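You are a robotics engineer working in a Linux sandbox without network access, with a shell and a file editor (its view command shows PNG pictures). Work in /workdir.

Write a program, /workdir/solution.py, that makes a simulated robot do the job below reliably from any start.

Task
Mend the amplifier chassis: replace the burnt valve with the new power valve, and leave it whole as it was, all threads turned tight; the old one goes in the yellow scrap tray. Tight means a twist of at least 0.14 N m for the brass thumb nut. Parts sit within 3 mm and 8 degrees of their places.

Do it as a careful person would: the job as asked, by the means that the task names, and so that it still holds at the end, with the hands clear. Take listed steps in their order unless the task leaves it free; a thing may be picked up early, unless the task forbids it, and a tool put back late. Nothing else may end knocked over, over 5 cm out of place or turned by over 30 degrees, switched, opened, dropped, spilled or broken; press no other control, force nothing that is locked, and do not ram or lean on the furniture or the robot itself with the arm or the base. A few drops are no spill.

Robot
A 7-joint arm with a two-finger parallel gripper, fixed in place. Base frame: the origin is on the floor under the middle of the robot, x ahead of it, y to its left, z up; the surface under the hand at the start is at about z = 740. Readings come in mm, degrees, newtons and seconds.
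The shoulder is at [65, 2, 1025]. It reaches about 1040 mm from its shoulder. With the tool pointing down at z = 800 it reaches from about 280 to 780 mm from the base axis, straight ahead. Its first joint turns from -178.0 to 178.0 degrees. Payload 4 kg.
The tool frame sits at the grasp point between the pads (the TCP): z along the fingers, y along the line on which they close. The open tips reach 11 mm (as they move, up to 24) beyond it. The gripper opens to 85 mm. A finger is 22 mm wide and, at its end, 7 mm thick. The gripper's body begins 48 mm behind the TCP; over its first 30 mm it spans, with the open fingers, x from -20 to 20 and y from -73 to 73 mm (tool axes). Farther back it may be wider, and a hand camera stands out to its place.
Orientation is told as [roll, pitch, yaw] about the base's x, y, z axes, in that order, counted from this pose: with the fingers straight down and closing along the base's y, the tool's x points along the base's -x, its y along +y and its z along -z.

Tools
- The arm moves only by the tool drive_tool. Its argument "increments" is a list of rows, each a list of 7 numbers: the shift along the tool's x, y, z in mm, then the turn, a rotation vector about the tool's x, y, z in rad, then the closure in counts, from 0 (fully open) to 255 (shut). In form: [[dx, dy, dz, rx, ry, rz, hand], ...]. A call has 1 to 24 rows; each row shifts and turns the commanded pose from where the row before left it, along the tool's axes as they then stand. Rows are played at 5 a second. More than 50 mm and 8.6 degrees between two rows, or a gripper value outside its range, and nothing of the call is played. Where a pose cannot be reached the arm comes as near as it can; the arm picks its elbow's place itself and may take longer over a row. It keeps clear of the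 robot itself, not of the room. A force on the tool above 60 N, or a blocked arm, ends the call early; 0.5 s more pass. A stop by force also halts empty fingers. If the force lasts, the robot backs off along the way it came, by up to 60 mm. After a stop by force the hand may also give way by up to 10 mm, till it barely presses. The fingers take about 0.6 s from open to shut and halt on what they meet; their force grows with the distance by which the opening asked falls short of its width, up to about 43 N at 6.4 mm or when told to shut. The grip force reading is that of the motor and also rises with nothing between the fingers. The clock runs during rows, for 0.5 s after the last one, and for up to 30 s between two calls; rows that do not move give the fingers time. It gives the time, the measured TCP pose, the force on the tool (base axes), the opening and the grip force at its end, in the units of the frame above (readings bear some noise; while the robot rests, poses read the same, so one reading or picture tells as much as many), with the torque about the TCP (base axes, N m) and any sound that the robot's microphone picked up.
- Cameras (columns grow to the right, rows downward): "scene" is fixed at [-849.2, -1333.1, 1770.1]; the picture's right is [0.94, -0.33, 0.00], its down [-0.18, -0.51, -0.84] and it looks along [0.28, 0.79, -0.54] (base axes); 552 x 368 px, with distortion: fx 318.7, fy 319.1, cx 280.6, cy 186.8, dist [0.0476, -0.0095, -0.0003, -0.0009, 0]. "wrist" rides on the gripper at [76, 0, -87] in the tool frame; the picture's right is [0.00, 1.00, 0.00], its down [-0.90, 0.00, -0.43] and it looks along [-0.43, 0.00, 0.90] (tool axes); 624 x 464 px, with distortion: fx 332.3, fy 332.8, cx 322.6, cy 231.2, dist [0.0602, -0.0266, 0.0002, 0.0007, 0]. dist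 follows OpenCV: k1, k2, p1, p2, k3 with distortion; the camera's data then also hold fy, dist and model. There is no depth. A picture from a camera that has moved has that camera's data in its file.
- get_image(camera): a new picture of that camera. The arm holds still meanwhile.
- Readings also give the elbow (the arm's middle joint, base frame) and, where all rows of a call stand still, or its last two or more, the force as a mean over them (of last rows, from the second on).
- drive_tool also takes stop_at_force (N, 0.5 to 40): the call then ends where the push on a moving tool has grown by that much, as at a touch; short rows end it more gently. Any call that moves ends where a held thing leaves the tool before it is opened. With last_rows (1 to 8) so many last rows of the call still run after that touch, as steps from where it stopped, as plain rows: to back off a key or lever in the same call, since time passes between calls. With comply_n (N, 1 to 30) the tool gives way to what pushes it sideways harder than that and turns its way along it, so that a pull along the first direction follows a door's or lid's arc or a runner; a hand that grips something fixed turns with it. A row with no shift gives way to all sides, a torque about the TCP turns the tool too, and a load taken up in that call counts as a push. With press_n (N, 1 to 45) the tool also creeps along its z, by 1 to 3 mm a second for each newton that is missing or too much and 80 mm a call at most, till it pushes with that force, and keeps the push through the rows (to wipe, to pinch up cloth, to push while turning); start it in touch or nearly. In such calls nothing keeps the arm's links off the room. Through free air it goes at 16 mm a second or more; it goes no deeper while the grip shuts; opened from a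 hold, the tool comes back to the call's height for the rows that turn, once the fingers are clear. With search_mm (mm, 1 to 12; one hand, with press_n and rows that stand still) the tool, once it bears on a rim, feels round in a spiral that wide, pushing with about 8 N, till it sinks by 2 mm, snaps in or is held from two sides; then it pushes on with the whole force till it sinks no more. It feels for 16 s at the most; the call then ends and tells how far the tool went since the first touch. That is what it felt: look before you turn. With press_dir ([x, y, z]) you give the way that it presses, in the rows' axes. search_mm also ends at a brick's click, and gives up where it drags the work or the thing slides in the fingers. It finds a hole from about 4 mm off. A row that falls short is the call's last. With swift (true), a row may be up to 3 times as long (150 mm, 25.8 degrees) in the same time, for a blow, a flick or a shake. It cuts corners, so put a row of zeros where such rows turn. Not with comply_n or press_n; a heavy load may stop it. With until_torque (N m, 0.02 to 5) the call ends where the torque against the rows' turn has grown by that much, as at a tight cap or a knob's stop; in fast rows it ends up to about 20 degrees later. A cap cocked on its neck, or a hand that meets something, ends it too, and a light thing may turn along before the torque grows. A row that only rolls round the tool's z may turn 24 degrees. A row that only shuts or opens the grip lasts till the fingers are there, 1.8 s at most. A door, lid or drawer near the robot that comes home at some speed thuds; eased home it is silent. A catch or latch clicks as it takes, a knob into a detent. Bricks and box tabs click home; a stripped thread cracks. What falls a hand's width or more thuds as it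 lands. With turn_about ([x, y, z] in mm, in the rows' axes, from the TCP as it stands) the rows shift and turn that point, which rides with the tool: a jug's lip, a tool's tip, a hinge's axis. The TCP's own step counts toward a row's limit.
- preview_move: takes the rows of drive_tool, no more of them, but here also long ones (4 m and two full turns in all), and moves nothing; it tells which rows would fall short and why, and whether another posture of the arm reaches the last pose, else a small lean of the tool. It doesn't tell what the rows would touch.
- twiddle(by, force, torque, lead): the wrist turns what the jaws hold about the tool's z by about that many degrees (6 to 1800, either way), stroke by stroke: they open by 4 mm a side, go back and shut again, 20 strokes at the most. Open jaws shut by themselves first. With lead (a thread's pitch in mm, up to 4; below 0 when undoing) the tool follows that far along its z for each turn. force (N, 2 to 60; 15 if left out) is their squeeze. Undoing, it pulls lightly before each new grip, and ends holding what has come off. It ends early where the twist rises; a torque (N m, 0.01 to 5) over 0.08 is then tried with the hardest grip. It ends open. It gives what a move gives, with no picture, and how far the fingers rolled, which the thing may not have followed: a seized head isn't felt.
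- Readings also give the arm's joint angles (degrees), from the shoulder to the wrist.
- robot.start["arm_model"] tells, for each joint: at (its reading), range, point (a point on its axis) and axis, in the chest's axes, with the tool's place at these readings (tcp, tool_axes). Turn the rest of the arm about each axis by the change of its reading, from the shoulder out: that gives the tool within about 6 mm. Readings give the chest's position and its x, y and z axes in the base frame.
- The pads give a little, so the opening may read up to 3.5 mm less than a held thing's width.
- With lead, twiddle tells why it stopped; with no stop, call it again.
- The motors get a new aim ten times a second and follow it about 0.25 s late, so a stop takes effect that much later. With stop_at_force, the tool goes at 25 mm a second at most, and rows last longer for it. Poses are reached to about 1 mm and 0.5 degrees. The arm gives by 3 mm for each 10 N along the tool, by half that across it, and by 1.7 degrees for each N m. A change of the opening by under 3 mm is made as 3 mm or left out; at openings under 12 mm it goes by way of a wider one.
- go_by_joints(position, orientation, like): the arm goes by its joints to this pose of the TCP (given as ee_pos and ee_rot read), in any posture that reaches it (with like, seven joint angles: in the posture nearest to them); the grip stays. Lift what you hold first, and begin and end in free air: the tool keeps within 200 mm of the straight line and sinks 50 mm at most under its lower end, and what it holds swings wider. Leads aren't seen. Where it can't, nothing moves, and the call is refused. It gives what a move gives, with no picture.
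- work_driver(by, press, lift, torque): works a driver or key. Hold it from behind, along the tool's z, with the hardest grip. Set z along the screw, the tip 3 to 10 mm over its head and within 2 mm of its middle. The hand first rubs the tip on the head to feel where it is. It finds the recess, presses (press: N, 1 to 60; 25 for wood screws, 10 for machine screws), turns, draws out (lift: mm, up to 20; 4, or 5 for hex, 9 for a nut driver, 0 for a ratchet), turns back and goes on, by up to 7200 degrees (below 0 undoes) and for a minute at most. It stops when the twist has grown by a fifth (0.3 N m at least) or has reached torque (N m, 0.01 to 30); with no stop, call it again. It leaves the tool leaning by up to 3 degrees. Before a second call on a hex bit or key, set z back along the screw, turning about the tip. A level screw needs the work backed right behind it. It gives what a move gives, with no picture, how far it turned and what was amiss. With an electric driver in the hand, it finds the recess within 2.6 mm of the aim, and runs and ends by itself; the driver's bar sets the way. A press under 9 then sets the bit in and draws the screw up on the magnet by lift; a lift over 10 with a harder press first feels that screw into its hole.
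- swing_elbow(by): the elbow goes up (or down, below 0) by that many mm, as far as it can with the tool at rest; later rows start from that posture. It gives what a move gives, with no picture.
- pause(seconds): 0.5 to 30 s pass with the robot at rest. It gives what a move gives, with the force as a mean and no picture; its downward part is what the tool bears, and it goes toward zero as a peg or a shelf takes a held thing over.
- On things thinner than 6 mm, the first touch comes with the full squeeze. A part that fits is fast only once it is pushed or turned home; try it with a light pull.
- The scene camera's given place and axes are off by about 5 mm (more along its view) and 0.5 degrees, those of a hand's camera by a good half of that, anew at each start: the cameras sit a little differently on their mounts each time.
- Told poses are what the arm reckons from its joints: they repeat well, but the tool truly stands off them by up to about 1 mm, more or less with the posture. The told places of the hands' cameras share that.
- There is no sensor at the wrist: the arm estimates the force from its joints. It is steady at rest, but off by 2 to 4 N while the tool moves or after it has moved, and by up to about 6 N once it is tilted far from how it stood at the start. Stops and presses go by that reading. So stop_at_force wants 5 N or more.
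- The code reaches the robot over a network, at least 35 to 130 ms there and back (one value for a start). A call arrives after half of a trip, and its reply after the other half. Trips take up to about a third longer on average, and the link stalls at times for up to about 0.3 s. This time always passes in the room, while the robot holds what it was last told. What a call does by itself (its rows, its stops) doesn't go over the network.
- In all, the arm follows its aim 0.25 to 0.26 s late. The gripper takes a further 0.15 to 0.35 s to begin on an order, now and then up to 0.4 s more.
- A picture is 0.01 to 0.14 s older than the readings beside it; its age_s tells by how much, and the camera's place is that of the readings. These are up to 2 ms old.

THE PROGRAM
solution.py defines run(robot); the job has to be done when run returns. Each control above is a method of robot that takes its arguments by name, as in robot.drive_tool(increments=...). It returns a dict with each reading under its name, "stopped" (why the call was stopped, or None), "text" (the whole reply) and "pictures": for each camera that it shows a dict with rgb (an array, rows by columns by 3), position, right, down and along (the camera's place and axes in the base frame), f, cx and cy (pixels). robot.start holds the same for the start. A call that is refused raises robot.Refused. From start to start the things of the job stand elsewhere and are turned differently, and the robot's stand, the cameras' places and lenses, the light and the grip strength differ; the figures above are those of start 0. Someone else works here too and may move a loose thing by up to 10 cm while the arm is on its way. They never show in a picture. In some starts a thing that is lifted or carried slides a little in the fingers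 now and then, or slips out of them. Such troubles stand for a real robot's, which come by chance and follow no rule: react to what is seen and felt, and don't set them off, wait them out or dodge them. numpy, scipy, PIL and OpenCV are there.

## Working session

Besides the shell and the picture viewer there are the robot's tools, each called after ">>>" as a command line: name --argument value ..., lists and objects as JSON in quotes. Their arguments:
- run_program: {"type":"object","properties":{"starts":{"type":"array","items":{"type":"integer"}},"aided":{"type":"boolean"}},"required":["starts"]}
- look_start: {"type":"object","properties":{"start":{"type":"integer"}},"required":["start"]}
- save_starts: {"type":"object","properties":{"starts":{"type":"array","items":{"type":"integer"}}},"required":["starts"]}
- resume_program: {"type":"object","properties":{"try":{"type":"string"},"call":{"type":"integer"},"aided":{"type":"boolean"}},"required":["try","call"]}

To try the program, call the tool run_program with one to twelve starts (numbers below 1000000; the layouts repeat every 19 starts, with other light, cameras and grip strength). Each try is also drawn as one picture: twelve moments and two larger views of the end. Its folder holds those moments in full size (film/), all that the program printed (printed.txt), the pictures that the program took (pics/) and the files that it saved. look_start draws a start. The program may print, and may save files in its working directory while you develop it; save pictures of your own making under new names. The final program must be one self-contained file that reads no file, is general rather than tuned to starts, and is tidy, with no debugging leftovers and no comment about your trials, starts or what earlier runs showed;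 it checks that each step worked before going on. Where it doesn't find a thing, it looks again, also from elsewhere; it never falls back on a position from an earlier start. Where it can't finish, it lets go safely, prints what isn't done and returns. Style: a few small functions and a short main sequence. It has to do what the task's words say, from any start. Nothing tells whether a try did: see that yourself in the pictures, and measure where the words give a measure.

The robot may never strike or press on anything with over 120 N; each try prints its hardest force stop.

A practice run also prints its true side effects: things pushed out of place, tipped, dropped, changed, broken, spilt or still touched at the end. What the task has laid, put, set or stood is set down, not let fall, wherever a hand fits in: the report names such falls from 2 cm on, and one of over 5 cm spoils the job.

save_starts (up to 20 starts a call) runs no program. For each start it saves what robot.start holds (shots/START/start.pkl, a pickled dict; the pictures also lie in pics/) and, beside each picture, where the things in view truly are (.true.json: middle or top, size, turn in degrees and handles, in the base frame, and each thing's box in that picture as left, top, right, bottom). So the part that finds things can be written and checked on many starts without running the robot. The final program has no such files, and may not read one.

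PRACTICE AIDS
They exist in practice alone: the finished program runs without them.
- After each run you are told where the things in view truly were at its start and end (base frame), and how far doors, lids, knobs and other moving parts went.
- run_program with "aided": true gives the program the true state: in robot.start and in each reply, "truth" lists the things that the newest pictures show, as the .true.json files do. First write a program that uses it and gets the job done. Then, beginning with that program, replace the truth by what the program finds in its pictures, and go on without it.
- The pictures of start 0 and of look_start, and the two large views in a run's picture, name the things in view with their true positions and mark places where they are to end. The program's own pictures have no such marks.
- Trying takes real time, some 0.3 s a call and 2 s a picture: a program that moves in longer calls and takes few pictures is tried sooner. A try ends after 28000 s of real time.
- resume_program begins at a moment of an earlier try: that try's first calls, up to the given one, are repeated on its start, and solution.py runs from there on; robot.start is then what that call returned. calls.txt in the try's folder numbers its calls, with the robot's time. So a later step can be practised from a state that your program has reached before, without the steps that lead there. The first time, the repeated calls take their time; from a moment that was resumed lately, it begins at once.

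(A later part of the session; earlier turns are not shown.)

```bash
cd /workdir && cat src/40_arm.py src/50_find.py
```

```text
# ---------------------------------------------------------------- moving the arm

def hand(yaw, tilt=0.0):
    """The hand with its camera looking along yaw; a tilt above 0 leans it so that the camera comes up."""
    return turn("z", yaw) @ turn("y", tilt) @ DOWN


def outward(pose):
    return bearing(pose[:3, 3] - SHOULDER)


def viewpoint(target, distance, yaw, slant):
    """The tool pose that shows the target a little above the picture's middle, clear of the fingers."""
    return shift(*target) @ hand(yaw, -slant) @ inv(CAMERA @ turn("y", 8) @ shift(z=distance))


def unlike(a, b):
    """How far two postures differ, leaving out turns of two joints in line that cancel."""
    d = a - b
    return max(abs(d[0] - d[2]), abs(d[0]) / 3, abs(d[1]), abs(d[4] + d[6]), abs(d[4]) / 2, abs(d[5]))


def higher(q):
    """Two postures that lead up from this one: the shoulder raised, then the hand upright high over the bench."""
    roll = np.clip(q[6] + q[4] * np.cos(np.radians(q[5])), -165, 165)
    return [q - (0, 14, 0, 0, 0, 0, 0), np.array([outward(tool_pose(q)), 15, 0, 75, 0, 90, roll])]


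class Arm:
    """The robot, what it holds, and moves that keep clear of the things on the bench."""

    def __init__(self, robot, bench):
        self.robot, self.state, self.bench = robot, robot.start, bench
        self.aim, self.opening = self.pose, self.width
        self.mount = np.zeros(6)
        self.load = self.held = None

    @property
    def pose(self):
        pose = shift(*self.state["ee_pos"])
        pose[:3, :3] = Rotation.from_euler("xyz", self.state["ee_rot"], degrees=True).as_matrix()
        return pose @ DOWN

    @property
    def width(self):
        return self.state["gripper_width"]

    @property
    def joints(self):
        return np.array(self.state["joint angles"])

    @property
    def carried(self):
        return self.pose @ self.held

    def carrying(self, pose):
        """The tool pose that brings the load to this pose."""
        return pose @ inv(self.held)

    def note(self, reply):
        self.state = reply
        far, turned = gap(self.aim, self.pose)
        stopped = reply["stopped"] or ""
        if stopped or far > 8 or turned > 4:
            self.aim = self.pose
        if self.load and ("left the tool" in stopped or self.width < 7):
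            name, self.load = self.load, None
            self.bench[name] = self.bench.rest(name, self.carried)
            raise Failed(f"the {name} slipped out of the fingers")
        return stopped

    def row(self, step=np.eye(4), opening=None):
        turned = Rotation.from_matrix(step[:3, :3]).as_rotvec()
        opening = min(self.opening if opening is None else opening, OPEN)
        return [*step[:3, 3].tolist(), *turned.tolist(), round(255 * (1 - opening / OPEN))]

    def move(self, pose, step=35, **options):
        """Go in a straight line; tells why it stopped early, if it did."""
        way = steps_between(self.aim, pose, step)
        for part in (way[i:i + 25] for i in range(0, len(way) - 1, 24)):
            rows, self.aim = [self.row(inv(a) @ b) for a, b in zip(part, part[1:])], part[-1]
            stopped = self.note(self.robot.drive_tool(increments=rows, **options))
            if stopped:
                return stopped
        return ""

    def settle(self, pose):
        """Go to a near pose in free air exactly: a move by joints leaves no error from earlier rows."""
        self.move(pose, 15)
        self.by_joints(pose, self.joints, 0)

    def press(self, force, **options):
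        """Push straight down with that force, then rest where the push has led; tells what was felt and heard."""
        down = (-self.pose[2, :3]).tolist()
        reply = self.robot.drive_tool(increments=[self.row()] * 8, press_n=force, press_dir=down, **options)
        self.note(reply)
        self.by_joints(self.pose, self.joints, 0)
        return reply["text"]

    def spin(self, sense):
        """Turn a nut by one swing of the wrist (sense 1 tightens, -1 undoes), following its thread."""
        roll, lead = turn("z", sense * SWING / 10), shift(z=sense * PITCH * SWING / 360)
        rows = [self.row(step, 0) for step in [np.eye(4)] + [roll] * 10]
        rows += [self.row(step) for step in [np.eye(4), lead] + [inv(roll)] * 10]
        self.aim = self.aim @ lead
        if self.note(self.robot.drive_tool(increments=rows)):
            raise Failed("the hand was stopped while it turned a nut")

    def twiddle(self, by, **options):
        stopped = self.note(self.robot.twiddle(by=by, lead=PITCH * np.sign(by).item(), force=25, **options))
        self.aim = self.pose
        return stopped

    def grip(self, opening):
        self.opening = opening
        self.note(self.robot.drive_tool(increments=[self.row()] * 2))

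    def hold(self, name, pose):
        self.bench.pop(name, None)
        self.load, self.held = name, inv(self.pose) @ pose

    def release(self):
        """Open a little and leave the load where it is."""
        self.bench[self.load], self.load = self.carried, None
        self.grip(self.width + 9)
        self.draw_back()

    def draw_back(self):
        self.move(self.aim @ BACK, 15)

    def look(self, past_load=False):
        """Take a picture, with the fingers blanked out, and the load too if that is not to be seen."""
        picture = self.robot.get_image(camera="wrist")["pictures"]["wrist"]
        blinds = [list(product(*zip(low, high))) for low, high in finger_boxes(self.width)]
        blinds += self.load_points() if past_load else []
        return View(picture, self.mount, [place(self.pose, points) for points in blinds])

    def load_points(self):
        return [place(self.held, POINTS[kind_of(self.load)])] if self.load else []

    def points(self):
        return np.vstack([hand_points(round(self.width)), *self.load_points()])

    def is_free(self, poses, points, room, but=None):
        solids = self.bench.solids(but)
        return all(clearance(pose, points, solids) >= room for pose in poses)

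    def room(self, pose):
        return clearance(pose, self.points(), self.bench.solids())

    def rise(self, pose):
        return max(0, CLEAR_HEIGHT - place(pose, self.points())[:, 2].min())

    def gate(self, pose):
        """The pose over everything from which this one is reached in a straight line; None if there is none."""
        points, room, rise = self.points(), min(8, self.room(pose) - 0.5), self.rise(pose)
        inward = unit((SHOULDER - pose[:3, 3]) * (1, 1, 0))
        for back in (0, 40, 80, 130, 180, 240):
            gate = raised(shift(*back * inward) @ pose, rise)
            way = steps_between(gate, pose, 20)
            if np.isfinite(posture(way)[0]) and self.is_free(way, points, room):
                return gate
        return None

    def effort(self, tool, kind):
        """How hard it is to bring the fingers, open for a kind of thing, to this pose; inf if it can't be done."""
        way, fingers, things = [tool @ BACK, tool], hand_points(OPENING[kind]), self.bench.things()
        strain = posture(way)[0]
        return strain if np.isfinite(strain) and all(clearance(pose, fingers, things) > 4 for pose in way) else np.inf

    def choose(self, options, room, but=None):
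        """Of the options (cost, tool poses in turn), the poses of the cheapest that is in reach and leaves room."""
        ranked = []
        for cost, poses in options:
            strain, q = posture(poses)
            if np.isfinite(cost + strain):
                ranked.append((cost + strain + np.abs(q[0] - self.joints).max() / 200, len(ranked), poses))
        bare, things = hand_points(round(self.width) + (9 if self.load else 0)), self.bench.things(but)
        best, least = None, np.inf
        for cost, _, poses in sorted(ranked):
            if cost < least and self.is_free(poses[::-1], bare, 0.1, but):
                way = [poses[0]] + [pose for a, b in zip(poses, poses[1:]) for pose in steps_between(a, b, 12)[1:]]
                near = min(clearance(pose, bare, things) for pose in way)
                cost += 0.6 * max(0, 6 - near)
                if cost < least and min(near, self.room(poses[0])) >= room and self.gate(poses[0]) is not None:
                    best, least = poses, cost
        return best

    def goes_straight(self, pose, q):
        """Whether a straight move to the pose is free and leaves the arm near the posture q; big turns swing the elbow."""
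        way = steps_between(self.pose, pose)
        strain, angles = posture(way)
        return (np.isfinite(strain) and gap(self.pose, pose)[1] < 55
                and max(unlike(angles[0], self.joints), unlike(angles[-1], q)) < 45
                and self.is_free(way, self.points(), min(8, self.room(way[0]) - 1, self.room(pose) - 1)))

    def travel(self, *poses):
        """Go to the first pose, over everything if need be, in a posture that also serves for the others."""
        pose = poses[0]
        if not self.goes_straight(pose, posture(poses)[1][0]):
            enter = self.gate(pose)
            if enter is None:
                raise Failed("there is no way to the next pose")
            self.go_up()
            q = posture([enter, *poses])[1][0]
            if self.goes_straight(enter, q):
                self.move(enter)
            if gap(self.pose, enter)[0] > 5 or gap(self.pose, enter)[1] > 3:
                self.swing(enter, q)
        if max(gap(self.pose, pose)) > 1.5:
            self.move(pose)
        if gap(self.pose, pose)[0] > 6 or gap(self.pose, pose)[1] > 4:
            raise Failed("the arm fell short of its pose")

    def go_up(self):
        gate = self.gate(self.pose)
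        if self.rise(self.pose) > 3:
            self.move(raised(self.pose, self.rise(self.pose)) if gate is None else gate)

    def swing(self, pose, q):
        """Go by the joints, by way of higher postures if the direct way is too low or is refused."""
        for detour in range(3):
            stops = [self.joints, *higher(self.joints)[:detour], *higher(q)[:detour][::-1], q]
            way = [tool_pose(angles) for a, b in zip(stops, stops[1:]) for angles in np.linspace(a, b, 16)]
            if (self.is_free(way, self.points(), min(14, self.room(way[0]) - 1))
                    and all(self.by_joints(tool_pose(angles), angles) for angles in stops[1:-1])
                    and self.by_joints(pose, q)):
                return
        raise Failed("there is no way to the next pose")

    def by_joints(self, pose, q, splits=2):
        angles = Rotation.from_matrix((pose @ DOWN)[:3, :3]).as_euler("xyz", degrees=True)
        try:
            reply = self.robot.go_by_joints(position=pose[:3, 3].tolist(), orientation=angles.tolist(), like=q.tolist())
        except self.robot.Refused:
            half = (self.joints + q) / 2
            return splits > 0 and self.by_joints(tool_pose(half), half, splits - 1) and self.by_joints(pose, q, splits - 1)
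        self.aim = pose
        self.note(reply)
        return True

    def view_of(self, target, distance, slant=0, yaw=None):
        """Look at a point from about that far, that much off the vertical, and along that yaw if one is given."""
        sights = list(product(range(0, 360, 15), range(-20, 51, 10), (0.85, 1, 1.25)))
        poses = np.array([viewpoint(target, distance * scale, along, off) for along, off, scale in sights])
        hidden = self.bench.buried(target, (poses @ CAMERA)[:, :3, 3])
        costs = [abs(off - slant) / 8 + 3 * abs(scale - 1) + (0 if yaw is None else abs(wrap(along - yaw)) / 20)
                 for along, off, scale in sights]
        poses = self.choose(zip(costs + hidden / 15, poses[:, None]), 15)
        if poses is None:
            raise Failed("there is no place to look from")
        self.travel(*poses)
        return self.look(past_load=True)


# ---------------------------------------------------------------- finding things

def lookouts(arm, pose, distance):
    """Views (view, place looked at, distance): close over a pose, from farther off and other sides, then all over."""
    places = [(pose, scale * distance, slant, side)
              for scale, slant, side in ((1, 0, None), (1.7, 0, 90), (1.7, 20, -90), (2, 20, 180))]
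    places += [(arm.bench["board"] @ shift(x, y), 380, 0, None)
               for x, y in ((0, -90), (220, -40), (220, 100), (0, 120), (-220, 100), (-220, -40))]
    for where, far, slant, side in places:
        yield arm.view_of(where[:3, 3], far, slant, side and outward(where) + side), where, far


def is_close(view, pose, distance):
    """Whether a view shows a place from near by and near its middle."""
    x, y, z = place(inv(view.camera), pose[:3, 3])
    return z < 1.4 * distance and np.hypot(x, y + 0.14 * z) < z / 5


def find(arm, kind, guess):
    """Look for a thing that stands level on the board."""
    for view, where, far in lookouts(arm, guess, kind.distance):
        pose = kind.sight(view, flat(*where[:2, 3], yaw_of(guess), guess[2, 3]), 0.6 * far)
        if pose is not None and not is_close(view, pose, kind.distance):
            pose = kind.sight(arm.view_of(pose[:3, 3], kind.distance), pose, 30)
        if pose is not None:
            return pose
    raise Failed(f"the {kind.name} was not found")


def find_board(arm):
    """Look around for the grey board; gives a view of it."""
    view, first = arm.look(), outward(arm.pose)
    for side in sorted(range(-120, 121, 40), key=lambda side: abs(side - first)):
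        for _ in range(3):
            score, guess = next(BOARD.search(view, shift(z=MAT), 850))
            if score < 0.25:
                break
            view = arm.view_of(guess[:3, 3], BOARD.distance)
            board = BOARD.sight(view, guess, 60)
            if board is not None:
                arm.bench["board"] = facing(board, outward(board) - 90)
                return view
        view = arm.view_of(place(flat(*SHOULDER[:2], side), (550, 0, MAT)), BOARD.distance)
    raise Failed("the board was not found")


def find_chassis(arm):
    """Find the chassis again, in case it has been moved with all that is on it."""
    bench = arm.bench
    old, new = bench["chassis"], find(arm, CHASSIS, bench["chassis"])
    if gap(old, new)[0] > 3 or gap(old, new)[1] > 1.5:
        bench.update({name: new @ inv(old) @ pose for name, pose in bench.items() if pose[2, 3] > PLATE - 1})


def find_tray(arm):
    arm.bench["tray"] = find(arm, TRAY, arm.bench["tray"])


def calibrate(arm):
    """Work out the camera's mounting error and the chassis' exact pose from views of the two nuts."""
    bench = arm.bench
    near = min(map(bench.seat, STUDS), key=lambda pose: norm(pose[:2, 3]))
    views = [arm.view_of(bench.on_chassis(0, NUT_TOP)[:3, 3], GUARD.distance)]
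    for side, height in ((60, 140), (60, 55), (-60, 55), (-120, 110)):
        arm.travel(shift(*near[:3, 3]) @ shift(z=height) @ hand(outward(near) + side))
        views.append(arm.look())
    seen = []
    for view, (name, x) in product(views, STUDS.items()):
        guesses = [pose for _, pose in NUT.matches(view, bench.seat(name), 18)] + [bench.seat(name)]
        nut, quality = fit_pose([view], nut_outline, guesses, NUT.leeway)
        if quality > 0.8:
            seen.append((view, x, view.pixels(nut[:3, 3])))

    def misses(numbers):
        chassis = bench.on_chassis(0, NUT_TOP) @ flat(*numbers[6:])
        return np.concatenate([view.pixels(place(chassis, (x, 0, 0)), view.told @ twist(numbers[:6])) - pixel
                               for view, x, pixel in seen] + [numbers[:3] / 6, numbers[3:6] / 0.6])

    fit = least_squares(misses, np.zeros(9), loss="soft_l1")
    if len(seen) < 5 or len({x for _, x, _ in seen}) < 2 or np.median(np.abs(fit.fun)) > 1:
        raise Failed("the nuts were not seen well enough")
    arm.mount, bench["chassis"] = fit.x[:6], bench["chassis"] @ flat(*fit.x[6:])


def survey(arm):
    """Find board, chassis, tray and block."""
    bench = arm.bench
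    bench.clear()
    view = find_board(arm)
    _, guess = next(GUARD.search(view, raised(bench["board"], GUARD_TOP - MAT), 300))
    bench["chassis"] = find(arm, CHASSIS, raised(guess, PLATE - GUARD_TOP))
    bench["guard"] = bench.seat("guard")
    calibrate(arm)
    bench.update({name: bench.seat(name) for name in ("guard", *STUDS)})
    bench["good valve"], bench["burnt valve"] = (bench.on_chassis(x, SOCKET_TOP) for x in (-SOCKET_X, SOCKET_X))
    _, bench["tray"] = next(TRAY.search(view, raised(bench["board"], 20), 380))
    bench["block"] = bench["new valve"] = bench["board"] @ BLOCK_ON_BOARD


def tell_valves_apart(arm):
    """The burnt valve is the one with a milky instead of a black dome."""
    bench, names = arm.bench, ("burnt valve", "good valve")
    dome = np.array([circle(0, 0, 64.2 + 11.9 * np.cos(a), 13.7 * np.sin(a), 12) for a in (0.2, 0.4, 0.6, 0.8)])
    for slant in (0, 20, 30):
        view = arm.view_of(bench.on_chassis(0, GUARD_TOP)[:3, 3], 200, slant)
        shades = [np.median(view.colours(place(bench[name], dome)).min(axis=2)) + 10 for name in names]
        if max(shades) > 1.8 * min(shades):
            bench["good valve"], bench["burnt valve"] = (bench[names[i]] for i in np.argsort(shades))
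            return
    raise Failed("neither valve looks burnt")


# ---------------------------------------------------------------- finding loose parts

def seen_resting(bench, name, view, pose, below):
    """A part's pose moved along the line of sight till it rests on what is lower than that height."""
    for _ in range(2):
        ray = pose[:3, 3] - view.camera[:3, 3]
        pose = shift(*ray / ray[2] * (bench.rest(name, pose, below) - pose)[2, 3]) @ pose
    return pose


def spotted(bench, name, view, where, half):
    """Where a view shows a part on the board, the plate or higher up: (level pose, floor there), likeliest first."""
    kind, found = kind_of(name), []
    twins = [pose for other, pose in bench.items() if other != name and kind_of(other) == kind]
    for floor in (floor for floor in (MAT, PLATE, GUARD_TOP) if floor < view.camera[2, 3] - 90):
        for score, pose in PARTS[name].matches(view, flat(*where[:2, 3], 0, floor + RESTING[kind]), half):
            lying = seen_resting(bench, name, view, pose @ USUAL[kind], floor + 10)
            pose = lying @ inv(USUAL[kind])
            x, y, _ = place(inv(bench["board"]), pose[:3, 3])
            if (abs(x) < 420 and abs(y) < 200 and lowest(name, lying) > floor - 45
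                    and all(gap(lying, twin)[0] > 14 for twin in twins)
                    and bench.buried(pose[:3, 3], view.camera[:3, 3], name) < 5):
                found.append((gap(pose, where)[0] / 1000 - score, len(found), pose, floor))
    return [match[2:] for match in sorted(found)]


def shows_collar(view, nut):
    """Whether a nut seen from above lies on its head."""
    return fit_pose([view], lambda eye: pieces(circle(0, 0, 0, 6.5, 20)), [nut], (0.3, 0.3, 0, 0, 0, 0))[1] > 0.6


def examine(arm, name, view, guess, floor):
    """The exact pose of a part spotted in a close view, or None; one that lies askew takes a second view."""
    bench, kind, usual = arm.bench, PARTS[name], USUAL[kind_of(name)]
    seat = facing(bench.seat(name), yaw_of(guess))
    seats = [seat] if norm(seat[:2, 3] - guess[:2, 3]) < 15 and floor > PLATE else []
    pose, quality = fit_pose([view], kind.outline, [*seats, guess @ usual], kind.leeway)
    if quality > kind.quality + 0.17:
        return pose @ shift(z=-NUT_HEIGHT) @ turn("x", 180) if kind is NUT and shows_collar(view, pose) else pose
    guesses = [seen_resting(bench, name, view, guess @ rest, below) for below in (floor + 10, np.inf) for rest in kind.rests]
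    guesses = list({each.round().tobytes(): each for each in guesses}.values())
    aside = arm.view_of(guess[:3, 3], kind.distance, 30)
    pose, quality = fit_pose([view, aside], kind.outline, guesses, (5, 5, 8, 8, 8, 8))
    if askew(name, pose) < 8:
        level = pose @ inv(usual)
        pose = flat(*level[:2, 3], yaw_of(level), level[2, 3]) @ usual
    rested = bench.rest(name, pose, lowest(name, pose) + 5)
    return None if quality < kind.quality else rested if gap(pose, rested)[0] < 5 else pose


def find_lying(arm, name):
    """Find a part on the board, beside it or on the chassis, whichever way up it lies."""
    bench, distance, usual = arm.bench, PARTS[name].distance, USUAL[kind_of(name)]
    last = bench[name]
    for view, where, far in lookouts(arm, last @ inv(usual), distance):
        for guess, floor in spotted(bench, name, view, where, 0.7 * far)[:3]:
            close, bench[name] = view, guess @ usual
            if not is_close(view, guess, distance):
                close = arm.view_of(guess[:3, 3], distance)
            for guess, floor in spotted(bench, name, close, guess, distance / 5)[:1]:
                pose = examine(arm, name, close, guess, floor)
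                if pose is not None:
                    return pose
        bench[name] = last
    raise Missing(f"the {name} was not found")


def sight(view, name, pose):
    """The exact pose of a part that should rest at about this one."""
    leeway = (3, 3, 0, 0, 0, 0 if is_upright(pose) and name != "guard" else 3)
    seen, quality = fit_pose([view], PARTS[name].outline, [pose], leeway)
    if quality < 0.6:
        raise Failed(f"the {name} is not where it should be")
    return seen


def find_in_socket(arm, name):
    """The pose of a valve that stands in the free socket, be it only half in; None if it does not."""
    socket = arm.bench.seat(name)
    views = [arm.view_of(place(socket, (0, 0, 40)), 170, 35, yaw_of(socket) + side) for side in (50, 130)]
    leaning = [socket @ flat(0, 0, yaw, 9) @ turn("y", 14) for yaw in range(0, 360, 45)]
    valve, quality = fit_pose(views, PARTS[name].outline, [socket, raised(socket, 10), *leaning], (2, 2, 3, 3, 3, 0))
    return valve if quality > 0.55 else None


def find_in_block(arm):
    """The pose of the new valve, turned by its stripe, if it stands in its block; None if it does not."""
    block, stripe, valve = arm.bench["block"], yaw_of(arm.bench["new valve"]) + 90, None
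    for yaw in sorted(outward(block) + np.array([15, 115, -115]), key=lambda yaw: abs(wrap(yaw - stripe))):
        view = arm.view_of(place(block, (0, 0, 25)), 180, 40, yaw)
        score, seen = next(BLOCK.search(view, block, 20))
        with suppress(Failed):
            valve = sight(view, "new valve", seen if score > BLOCK.least else block)
            striped = with_stripe(view, valve)
            if striped is not None:
                return striped
        if valve is None:
            return None
    return flat(*valve[:2, 3], outward(block) + 90, BLOCK_TOP)


def is_over(pose, seat):
    return is_upright(pose) and norm(pose[:2, 3] - seat[:2, 3]) < 30


def locate(arm, name):
    """Find a part again, beginning where it was last."""
    bench, pose = arm.bench, None
    if name == "new valve" and is_over(bench[name], bench["block"]):
        pose = find_in_block(arm)
    elif kind_of(name) == "valve" and is_over(bench[name], bench.seat(name)):
        pose = find_in_socket(arm, name)
    bench[name] = find_lying(arm, name) if pose is None else pose
```

```bash
cd /workdir && cat src/60_handle.py
```

```text
# ---------------------------------------------------------------- ways to hold a part

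def top_grasp(name, yaw):
    """The hand straight over a nut or the guard."""
    return shift(z=GRIP_HEIGHT[kind_of(name)]) @ hand(yaw)


def valve_grasp(along, side, lean):
    """The hand on a valve: that far up, the camera that far round from the stripe, leaning off the valve's axis."""
    return shift(z=along) @ hand(90 + side, -lean) @ shift(z=-15)


def stands_up(grasp):
    """Whether a valve in this grasp can be set upright with the hand well over the bench."""
    return grasp[2, 2] < -0.55 and grasp[2, 0] < 0 and grasp[2, 3] > 40


def set_down(name, held, most=78):
    """A held part's pose over a floor at the origin, as near to how it usually lies as the hand can lean."""
    kind, up = kind_of(name), held[:3, 2]
    if kind == "valve":
        up = unit(up * up[2] - (0, 0, 1))
    leans = np.linspace(min(most, np.degrees(np.arccos(np.clip(-up[2], -1, 1)))), 0, 14)
    axis = unit(np.cross(up, (0, 0, -1)))
    ups = Rotation.from_rotvec(-leans[:, None] * axis, degrees=True).apply((0, 0, -1))
    part = (place(held, POINTS[kind]) @ ups.T).min(axis=0)
    fingers = (hand_points(OPENING[kind] - 4) @ ups.T).min(axis=0) - 1.5
    best = np.argmax(np.minimum(fingers - part, -5))
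    pose = DOWN @ twist(np.r_[0, 0, 0, leans[best] * axis]) @ held
    return shift(*-place(pose, POINTS[kind]).mean(axis=0)[:2], -min(part[best], fingers[best])) @ pose


def grip_lines(kind):
    """Where the fingers can close on a part, in its frame: (cost, point, direction)."""
    across = circle(0, 0, 0, 1, 28)[:14]
    if kind == "guard":
        return [(abs(x) / 30 + 2 * way[2], (x, 0, -8.5), way) for x in range(-72, 73, 18) for way in np.eye(3)[1:]]
    if kind == "nut":
        return [(0, (0, 0, -4.5), way) for way in across] + [(2, (0, 0, -6.5), np.eye(3)[2])]
    return [(abs(along - 46) / 10, (0, 0, along), way) for along in (10, 32, 38, 44, 50, 56, 62) for way in across]


def pinches(name, pose):
    """Tool poses (cost, pose) that close on a part where it lies, as deep as its floor lets the fingers go."""
    kind = kind_of(name)
    fingers, tip, floor = hand_points(WIDTH[kind]), fingertip(WIDTH[kind]), lowest(name, pose) + 1.2
    for (cost, point, way), flip in product(grip_lines(kind), (1, -1)):
        point, y = place(pose, point), flip * pose[:3, :3] @ way
        if abs(y[2]) > 0.46:
            continue
        z, over = unit(y * y[2] - (0, 0, 1)), shift(*point)
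        over[:3, :3] = np.c_[np.cross(y, z), y, z]
        for lean in (0, -12, 12, -25, 25, -37, 37, -47, 47, -58, 58):
            tool = over @ turn("y", lean) @ shift(z=-10 - abs(lean) / 7.5)
            tool = raised(tool, max(0, floor - place(tool, fingers)[:, 2].min()))
            x, _, depth = place(inv(tool), point)
            if abs(x) < 9.5 and depth < tip - 1.5 and place(inv(tool) @ pose, POINTS[kind])[:, 2].min() > -44:
                yield cost + 4 * abs(y[2]) + (lean / 50) ** 2 + max(0, depth - tip + 6) / 2, tool


def loose_grasps(name, pose):
    """Grasps (cost, tool pose in the part's frame) of a part that lies anyhow; the cheap ones can set it right."""
    for cost, tool in pinches(name, pose):
        grasp = inv(pose) @ tool
        if name == "new valve":
            yield cost + (((180 - tilt_of(grasp)) / 50) ** 2 if stands_up(grasp) else 10), grasp
        else:
            yield cost + askew(name, set_down(name, inv(grasp))) / 8, grasp


# ---------------------------------------------------------------- taking and setting down

def plan_grasp(arm, name, grasps):
    """Open the fingers for a part; gives the way to the best of the grasps (cost, tool pose in its frame), or None."""
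    part = arm.bench[name]
    arm.grip(OPENING[kind_of(name)])
    return arm.choose([(cost, [part @ grasp @ BACK, part @ grasp]) for cost, grasp in grasps], 1.5, name)


def reach_for(arm, name, grasps):
    """Bring the open fingers round a part, making sure on the way that it is still there."""
    bench = arm.bench
    poses = plan_grasp(arm, name, grasps)
    if poses is None:
        raise Missing(f"the {name} is out of reach")
    grasp = inv(bench[name]) @ poses[1]
    arm.travel(*poses)
    first = sight(arm.look(), name, bench[name])
    arm.settle(between(first @ grasp, first @ grasp @ BACK, 0.7))
    bench[name] = sight(arm.look(), name, first)
    if gap(first, bench[name])[0] > 3:
        raise Failed(f"the {name} has moved")
    if arm.move(bench[name] @ grasp, 5, stop_at_force=10) and gap(arm.pose, bench[name] @ grasp)[0] > 3:
        arm.draw_back()
        raise Failed(f"the fingers met something on their way to the {name}")


def take(arm, name, grasps):
    """Grip a part and lift it straight off its place."""
    reach_for(arm, name, grasps)
    opened = arm.opening
    width = np.ptp(place(inv(arm.pose) @ arm.bench[name], POINTS[kind_of(name)])[:, 1])
    arm.grip(0)
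    if not -7 < arm.width - width < 2.5:
        arm.grip(opened)
        arm.draw_back()
        raise Failed(f"the {name} is not between the fingers")
    arm.hold(name, arm.bench[name])
    lift(arm)


def lift(arm):
    name, start = arm.load, arm.aim
    if arm.move(raised(start, 25), 4, stop_at_force=38):
        arm.move(start, 4, stop_at_force=10)
        arm.release()
        raise Failed(f"the {name} does not come free")


def check_load(arm):
    """Measure how the upright load sits in the fingers, down which it may have slid; gives the view."""
    view, name = arm.look(), arm.load
    leeway = {"nut": (0.5, 0.5, 4, 0, 0, 0), "guard": (2, 2, 3, 1, 1, 1), "valve": (2, 2, 3, 1.5, 1.5, 1.5)}
    guesses = [raised(arm.carried, -slid) for slid in range(0, 25, 6)]
    pose, quality = fit_pose([view], PARTS[name].outline, guesses, leeway[kind_of(name)])
    if quality < 0.5:
        raise Failed(f"the {name} is not seen in the fingers")
    arm.hold(name, pose)
    return view


def hover(arm, places, height=40, room=0.5):
    """Carry the load to that height over the best of the places (cost, pose); gives that place."""
    tools = [(cost, arm.carrying(pose)) for cost, pose in places]
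    poses = arm.choose([(cost, [raised(tool, height), tool, tool @ BACK]) for cost, tool in tools], room)
    if poses is None:
        raise Failed(f"no place for the {arm.load} is in reach")
    arm.travel(*poses)
    return poses[1] @ arm.held


def height_over(arm, seat):
    return arm.carried[2, 3] - seat[2, 3]


def put_down(arm, places):
    """Set the load down on the best of the places."""
    seat = hover(arm, places, 30, 4.5)
    for _ in range(3):
        arm.move(arm.carrying(raised(seat, -5)), 4, stop_at_force=7)
        if height_over(arm, seat) < 6:
            break
    if height_over(arm, seat) > 20:
        raise Failed(f"something is in the way of the {arm.load}")
    arm.release()


def touch_down(arm, seat, start):
    """Lower the load from a height over its seat until it touches."""
    arm.settle(arm.carrying(raised(seat, start)))
    arm.move(arm.carrying(raised(seat, -3)), 2, stop_at_force=7)


def lower(arm, seat, start, enough):
    """Lower the load onto its seat, feeling for the way in if it stops short; tells if it is in."""
    touch_down(arm, seat, start)
    if height_over(arm, seat) > enough:
        arm.press(10, search_mm=3)
    return height_over(arm, seat) <= enough


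def open_places(bench, kind):
    """Level poses (cost, pose) on the mat where a kind of part lies free; better near the robot and off the edge."""
    plan, things = place(USUAL[kind], POINTS[kind]) * (1, 1, 0), bench.things()
    for y, x, yaw in product(range(-110, 111, 20), range(-280, 281, 20), range(0, 360, 30)):
        inside = np.min((305, 150) - np.abs(place(flat(x, y, yaw), plan)[:, :2]))
        spot = bench["board"] @ flat(x, y, yaw)
        room = min(inside, clearance(spot, plan, things)) if inside > 10 else 0
        if room > 10:
            far = max(0, norm(spot[:2, 3] - SHOULDER[:2]) - 550)
            yield far / 50 + (40 - room) / 10 + max(0, -70 - y) / 40, spot


def free_spots(arm, name, tool, held):
    """Poses (cost, pose) to which a part is soon carried from this tool pose, and where it can be taken again."""
    kind, rest = kind_of(name), set_down(name, held)
    again = sorted(loose_grasps(name, rest), key=lambda option: option[0])[:4]
    costs, spots = zip(*[(cost, spot @ rest) for cost, spot in open_places(arm.bench, kind)], (np.inf, rest))
    start, ends = (tool @ held)[:3, 3], np.array(spots)[:, :3, 3]
    crossing = arm.bench.buried(np.r_[start[:2], PLATE - 5], ends * (1, 1, 0) + (0, 0, PLATE - 5), name)
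    turns = np.array([gap(tool, spot @ inv(held))[1] for spot in spots])
    costs = costs + norm(ends - start, axis=1) / 100 + crossing / 40 + turns / 100 + 1.5 * (turns > 50)
    for i in np.argsort(costs)[:-1]:
        if np.isfinite(arm.effort(spots[i] @ inv(held), kind)):
            effort = min((cost - again[0][0] + arm.effort(spots[i] @ grasp, kind) for cost, grasp in again), default=0)
            if np.isfinite(effort):
                yield costs[i] + effort, spots[i]


def park(arm):
    """Set the load down on a free part of the mat; a nut so that it leaves the best place to the guard."""
    bench = arm.bench
    spots = list(islice(free_spots(arm, arm.load, arm.pose, arm.held), 250))
    if arm.load in STUDS and bench.is_mounted("guard"):
        grasp = min(guard_grasps(bench), key=lambda option: option[0])[1]
        wanted = islice(free_spots(arm, "guard", bench["guard"] @ grasp, inv(grasp)), 60)
        for _, kept in sorted(wanted, key=lambda option: option[0])[:1]:
            kept = part_solids("guard", 0, kept)
            spots = [(cost - min(20, clearance(spot, POINTS["nut"], kept)), spot) for cost, spot in spots]
    put_down(arm, spots)


def lay_out(arm, name, grasps):
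    """See to it that a nut or the guard, unless it is mounted, lies on the mat where grasps(bench) can take it."""
    bench = arm.bench
    for _ in range(5):
        locate(arm, name)
        on_mat = askew(name, bench[name]) < 1 and abs(lowest(name, bench[name]) - MAT) < 2
        if bench.is_mounted(name) or on_mat and plan_grasp(arm, name, grasps(bench)) is not None:
            return
        take(arm, name, loose_grasps(name, bench[name]))
        park(arm)
    raise Failed(f"the {name} could not be laid the right way up")
```

```bash
cd /workdir && cat src/70_job.py
```

```text
# ---------------------------------------------------------------- the new valve

def standing_grasps(sides):
    return [(abs(side) / 20 + abs(lean - 20) / 15 + (along - 46) / 8, valve_grasp(along, side, lean))
            for side in sides for lean in (15, 20, 25, 35, 45) for along in (46, 50, 54, 58)]


def plugging_grasps(bench):
    """Grasps that show the camera the stripe and leave the hand room at the socket."""
    solids = chassis_solids(bench["chassis"]) + Bench.shapes["valve"](bench["good valve"])
    fingers, grasps = hand_points(OPENING["valve"]), []
    for cost, grasp in standing_grasps(range(-50, 51, 10)):
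        tool = bench.seat("new valve") @ grasp
        room = min(clearance(pose, fingers, solids) for pose in steps_between(tool, tool @ BACK, 14))
        if room > 2.5:
            grasps.append((cost + posture([raised(tool, 40), tool])[0] + 0.6 * max(0, 6 - room), grasp))
    return [(cost, grasp) for cost, grasp in grasps if np.isfinite(cost)]


def check_stripe(arm):
    """Measure how the upright valve sits in the fingers, with its stripe if that is in sight; gives the view."""
    view = check_load(arm)
    striped = with_stripe(view, arm.carried)
    if striped is not None:
        arm.hold(arm.load, striped)
    return view


def stand_in_block(arm):
    """Stand the held valve in its block, turned as far as the arm allows to where it is easily taken for the socket."""
    block, grasps = arm.bench["block"], sorted(plugging_grasps(arm.bench), key=lambda option: option[0])[:50]
    places = [flat(*block[:2, 3], yaw, BLOCK_TOP) for yaw in range(0, 360, 10)]
    hover(arm, [(0, pose) for pose in places], 45)
    check_stripe(arm)
    efforts = [(min(cost + arm.effort(pose @ grasp, "valve") for cost, grasp in grasps), pose) for pose in places]
    seat = hover(arm, [(min(cost + gap(pose, other)[1] / 4 for cost, other in efforts), pose) for pose in places], 45)
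    for _ in range(3):
        seen = BLOCK.sight(check_load(arm), block, 12)
        arm.bench["block"] = block = block if seen is None else seen
        seat[:2, 3] = block[:2, 3]
        if lower(arm, seat, 18, 4):
            return arm.release()
        arm.move(arm.carrying(raised(seat, 45)), 5)
    raise Failed("the new valve does not go into its block")


def put_by(arm):
    """Free the hand: the new valve goes into its block if it can, anything else onto the mat."""
    if arm.load == "new valve" and stands_up(inv(arm.held)):
        with suppress(Failed):
            stand_in_block(arm)
    if arm.load:
        park(arm)


def ready_spare(arm):
    """Get the new valve to stand in its block so that it can be taken for the socket; gives the grasps for that."""
    bench, name = arm.bench, "new valve"
    grasps = plugging_grasps(bench)
    for _ in range(8):
        locate(arm, name)
        if is_over(bench[name], bench["block"]) and plan_grasp(arm, name, grasps) is not None:
            return grasps
        standing = is_upright(bench[name])
        take(arm, name, standing_grasps(range(-180, 180, 10)) if standing else loose_grasps(name, bench[name]))
        put_by(arm)
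    raise Failed("the new valve could not be set upright")


def push_home(arm, socket):
    """Push the held valve down the rest of its way; tells if it is home."""
    for force in (32, 40):
        if 1.5 < height_over(arm, socket) < 12.5 and "snap" in arm.press(force):
            break
    return height_over(arm, socket) < 2.5


def plug_in(arm):
    """Push the held valve into the socket, stripe to the front and a little to the back so that its key clears."""
    socket = arm.bench.seat("new valve")
    hover(arm, [(0, socket)], 45)
    for aside in ((0, 1.2), (0, 2.2), (1, 1.2), (-1, 1.2), (0, 0), (0, 1.2, 3), (0, 1.2, -3)):
        seat = SOCKET.sight(check_stripe(arm), socket, 10)
        if seat is None:
            raise Failed("the socket is not where it should be")
        if place(inv(arm.held), (0, 0, 15))[2] > 62:
            raise Failed("the new valve has slid down the fingers")
        touch_down(arm, seat @ flat(*aside), 17)
        if push_home(arm, seat):
            check_load(arm)
            arm.settle(arm.carrying(flat(*seat[:2, 3], yaw_of(arm.carried), arm.carried[2, 3])))
            return arm.release()
        arm.move(raised(arm.pose, 40 - height_over(arm, seat)), 4)
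    raise Failed("the new valve does not go into its socket")


def fit_spare(arm):
    """Plug the new valve into the free socket and see that it stands home and upright; if not, push it so."""
    bench, name = arm.bench, "new valve"
    if not bench.is_mounted(name):
        take(arm, name, ready_spare(arm))
        plug_in(arm)
    for tilt in (2.5, 4, 6):
        locate(arm, name)
        if not bench.is_mounted(name):
            break
        if bench[name][2, 3] < SOCKET_TOP + 2 and tilt_of(bench[name]) < tilt:
            return
        reach_for(arm, name, standing_grasps(range(-90, 91, 10)))
        arm.grip(0)
        arm.hold(name, bench[name])
        arm.settle(arm.carrying(flat(*arm.carried[:2, 3], yaw_of(arm.carried), arm.carried[2, 3])))
        arm.press(32)
        arm.release()
    raise Failed("the new valve is not home in its socket")


# ---------------------------------------------------------------- the burnt valve

def tray_places(arm):
    """Poses (cost, pose) for the held valve on the tray's floor, level or with one end a little raised."""
    tray = arm.bench["tray"]
    for rest in (set_down(arm.load, arm.held, lean) for lean in range(25, 70, 10)):
        for yaw in range(0, 360, 10):
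            pose = flat(*tray[:2, 3], yaw_of(tray) + yaw, TRAY_FLOOR) @ rest
            if askew(arm.load, pose) < 25 and clearance(pose, POINTS["valve"], tray_solids(tray)[1:]) > 4:
                yield askew(arm.load, pose) / 5, pose


def lay_in_tray(arm):
    hover(arm, tray_places(arm), 150)
    seen = TRAY.sight(arm.look(past_load=True), arm.bench["tray"], 110)
    arm.bench["tray"] = find(arm, TRAY, arm.bench["tray"]) if seen is None else seen
    put_down(arm, tray_places(arm))


def scrap(arm):
    """Pull the burnt valve, or pick it up, until it is seen to lie in the tray."""
    bench, name = arm.bench, "burnt valve"
    for _ in range(4):
        find_tray(arm)
        if not bench.is_mounted(name):
            locate(arm, name)
        if np.all(np.abs(place(inv(bench["tray"]) @ bench[name], [(0, 0, 0), (0, 0, 64)])) < (60, 45, 20)):
            return
        upright = [(abs(side) / 60 + (45 - lean) / 5 + (along - 48) / 8, valve_grasp(along, side, lean))
                   for side in range(-180, 180, 10) for lean in (25, 35, 45) for along in (48, 52, 56)]
        take(arm, name, upright if is_upright(bench[name]) else loose_grasps(name, bench[name]))
        lay_in_tray(arm)
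    raise Failed("the burnt valve does not stay in the tray")


def remove_burnt_valve(arm):
    """Scrap the burnt valve; if it is out and gets lost from sight, it is looked for again at the end."""
    with suppress(Missing):
        scrap(arm)
    if arm.bench.is_mounted("burnt valve"):
        raise Failed("the burnt valve is still in its socket")


# ---------------------------------------------------------------- guard and nuts

def guard_grasps(bench):
    grasps = top_grasp("guard", 0), top_grasp("guard", 180)
    return [(min(posture([bench.seat("guard") @ grasp])[0], 50), grasp) for grasp in grasps]


def remove_guard(arm):
    if arm.bench.is_mounted("guard"):
        take(arm, "guard", guard_grasps(arm.bench))
        park(arm)
    lay_out(arm, "guard", guard_grasps)
    if arm.bench.is_mounted("guard"):
        raise Failed("the guard is still on its studs")


def fit_guard(arm):
    bench = arm.bench
    lay_out(arm, "guard", guard_grasps)
    if not bench.is_mounted("guard"):
        take(arm, "guard", guard_grasps(bench))
        seat = hover(arm, [(0, bench.seat("guard") @ turn("z", yaw)) for yaw in (0, 180)], 45)
        check_load(arm)
        if not lower(arm, seat, 22, 2.5):
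            arm.move(raised(arm.pose, 30), 5)
            raise Failed("the guard does not go onto its studs")
        arm.release()


def turning_grasp(bench, name, sense):
    """The grasp of a nut from which the wrist has a whole swing left in that sense."""
    return top_grasp(name, outward(bench.seat(name)) - 60 * sense - yaw_of(bench[name]))


def nut_grasps(name, bench):
    return [(abs(off) / 40, turn("z", off) @ turning_grasp(bench, name, 1)) for off in range(-180, 180, 15)]


def unscrew(arm, name):
    """Turn a nut up its stud till it comes off in the fingers."""
    bench = arm.bench
    reach_for(arm, name, [(0, turning_grasp(bench, name, -1))])
    while bench[name][2, 3] < NUT_TOP + THREAD - PITCH:
        arm.spin(-1)
        bench[name] = raised(bench[name], PITCH * SWING / 360)
    if not any("come off" in arm.twiddle(-720) for _ in range(2)):
        arm.grip(OPENING["nut"])
        arm.draw_back()
        raise Failed(f"the {name} does not come off")
    arm.opening = 0
    arm.hold(name, arm.pose @ inv(top_grasp(name, 0)))
    lift(arm)


def remove_nut(arm, name):
    """Undo a nut and park it; one that falls out of reach may have to wait till the chassis is open."""
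    if arm.bench.is_mounted(name):
        unscrew(arm, name)
        park(arm)
    with suppress(Missing):
        lay_out(arm, name, partial(nut_grasps, name))
    if arm.bench.is_mounted(name):
        raise Failed(f"the {name} is still on its stud")


def gather_nuts(arm):
    for name in STUDS:
        if abs(lowest(name, arm.bench[name]) - MAT) > 2 or askew(name, arm.bench[name]) > 1:
            lay_out(arm, name, partial(nut_grasps, name))


def set_on_stud(arm, name):
    """Bring a nut onto the start of its thread and leave the open fingers round it."""
    bench = arm.bench
    take(arm, name, nut_grasps(name, bench))
    stud = raised(bench.seat(name), THREAD)
    seat = hover(arm, [(0, flat(*stud[:2, 3], yaw_of(hand(outward(stud) - 60) @ arm.held), stud[2, 3]))], 35)
    check_load(arm)
    if not lower(arm, seat, 13, 3):
        arm.move(raised(arm.pose, 30), 5)
        raise Failed(f"the {name} does not go onto its stud")
    bench[name], arm.load = flat(*arm.carried[:2, 3], 0, stud[2, 3]), None
    arm.grip(WIDTH["nut"] + 10)
    arm.settle(bench[name] @ turning_grasp(bench, name, 1))


def tighten(arm, name):
    """Turn the nut between the fingers down until a further twist no longer moves it."""
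    bench = arm.bench
    while bench[name][2, 3] > NUT_TOP + 1.2 * PITCH:
        arm.spin(1)
        bench[name] = raised(bench[name], -PITCH * SWING / 360)
    bench[name] = flat(*bench[name][:2, 3], 0, NUT_TOP)
    tight = False
    for _ in range(8):
        was_tight, tight = tight, "torque" in arm.twiddle(720, torque=TIGHT)
        if was_tight and tight and abs(arm.state["fingers rolled"]) < 90:
            return arm.draw_back()
        if arm.width < WIDTH["nut"] / 2:
            break
        arm.move(raised(arm.pose, NUT_TOP + GRIP_HEIGHT["nut"] - arm.pose[2, 3]))
    arm.draw_back()
    raise Failed(f"the {name} does not get tight")


def fit_nut(arm, name):
    lay_out(arm, name, partial(nut_grasps, name))
    if arm.bench.is_mounted(name):
        reach_for(arm, name, [(0, turning_grasp(arm.bench, name, 1))])
    else:
        set_on_stud(arm, name)
    tighten(arm, name)


# ---------------------------------------------------------------- the job

def attempt(arm, step):
    """Do a step; if it fails, look where the chassis is now, free the hand and go on from the state reached."""
    for left in range(5, -1, -1):
        try:
            put_by(arm)
            return step(arm)
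        except (Failed, arm.robot.Refused) as failure:
            print(f"Trouble: {failure}.")
            if not left:
                raise
        if step is not survey:
            with suppress(Failed, arm.robot.Refused):
                find_chassis(arm)


def hands_clear(arm):
    """Set down what is held, where it is if there is no better place, and go up."""
    with suppress(Failed, arm.robot.Refused):
        put_by(arm)
    if arm.load:
        arm.move(raised(arm.pose, TABLE - lowest(arm.load, arm.carried)), 5, stop_at_force=7)
        arm.release()
    arm.go_up()
    arm.move(raised(arm.pose, 40))


def run(robot):
    arm = Arm(robot, Bench())
    steps = [("find the things", survey),
             ("stand the new valve ready", ready_spare),
             *[(f"take off the {name}", partial(remove_nut, name=name)) for name in STUDS],
             ("take off the guard", remove_guard),
             ("tell which valve is burnt", tell_valves_apart),
             ("take out the burnt valve", remove_burnt_valve),
             ("have both nuts at hand", gather_nuts),
             ("plug in the new valve", fit_spare),
             ("put the guard back", fit_guard),
             *[(f"tighten the {name}", partial(fit_nut, name=name)) for name in STUDS],
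             ("see the burnt valve lie in the tray", scrap)]
    try:
        while steps:
            attempt(arm, steps[0][1])
            del steps[0]
        print("The amplifier is mended.")
    except (Failed, robot.Refused):
        print("Not done: " + "; ".join(task for task, _ in steps) + ".")
    with suppress(Failed, robot.Refused):
        hands_clear(arm)
```

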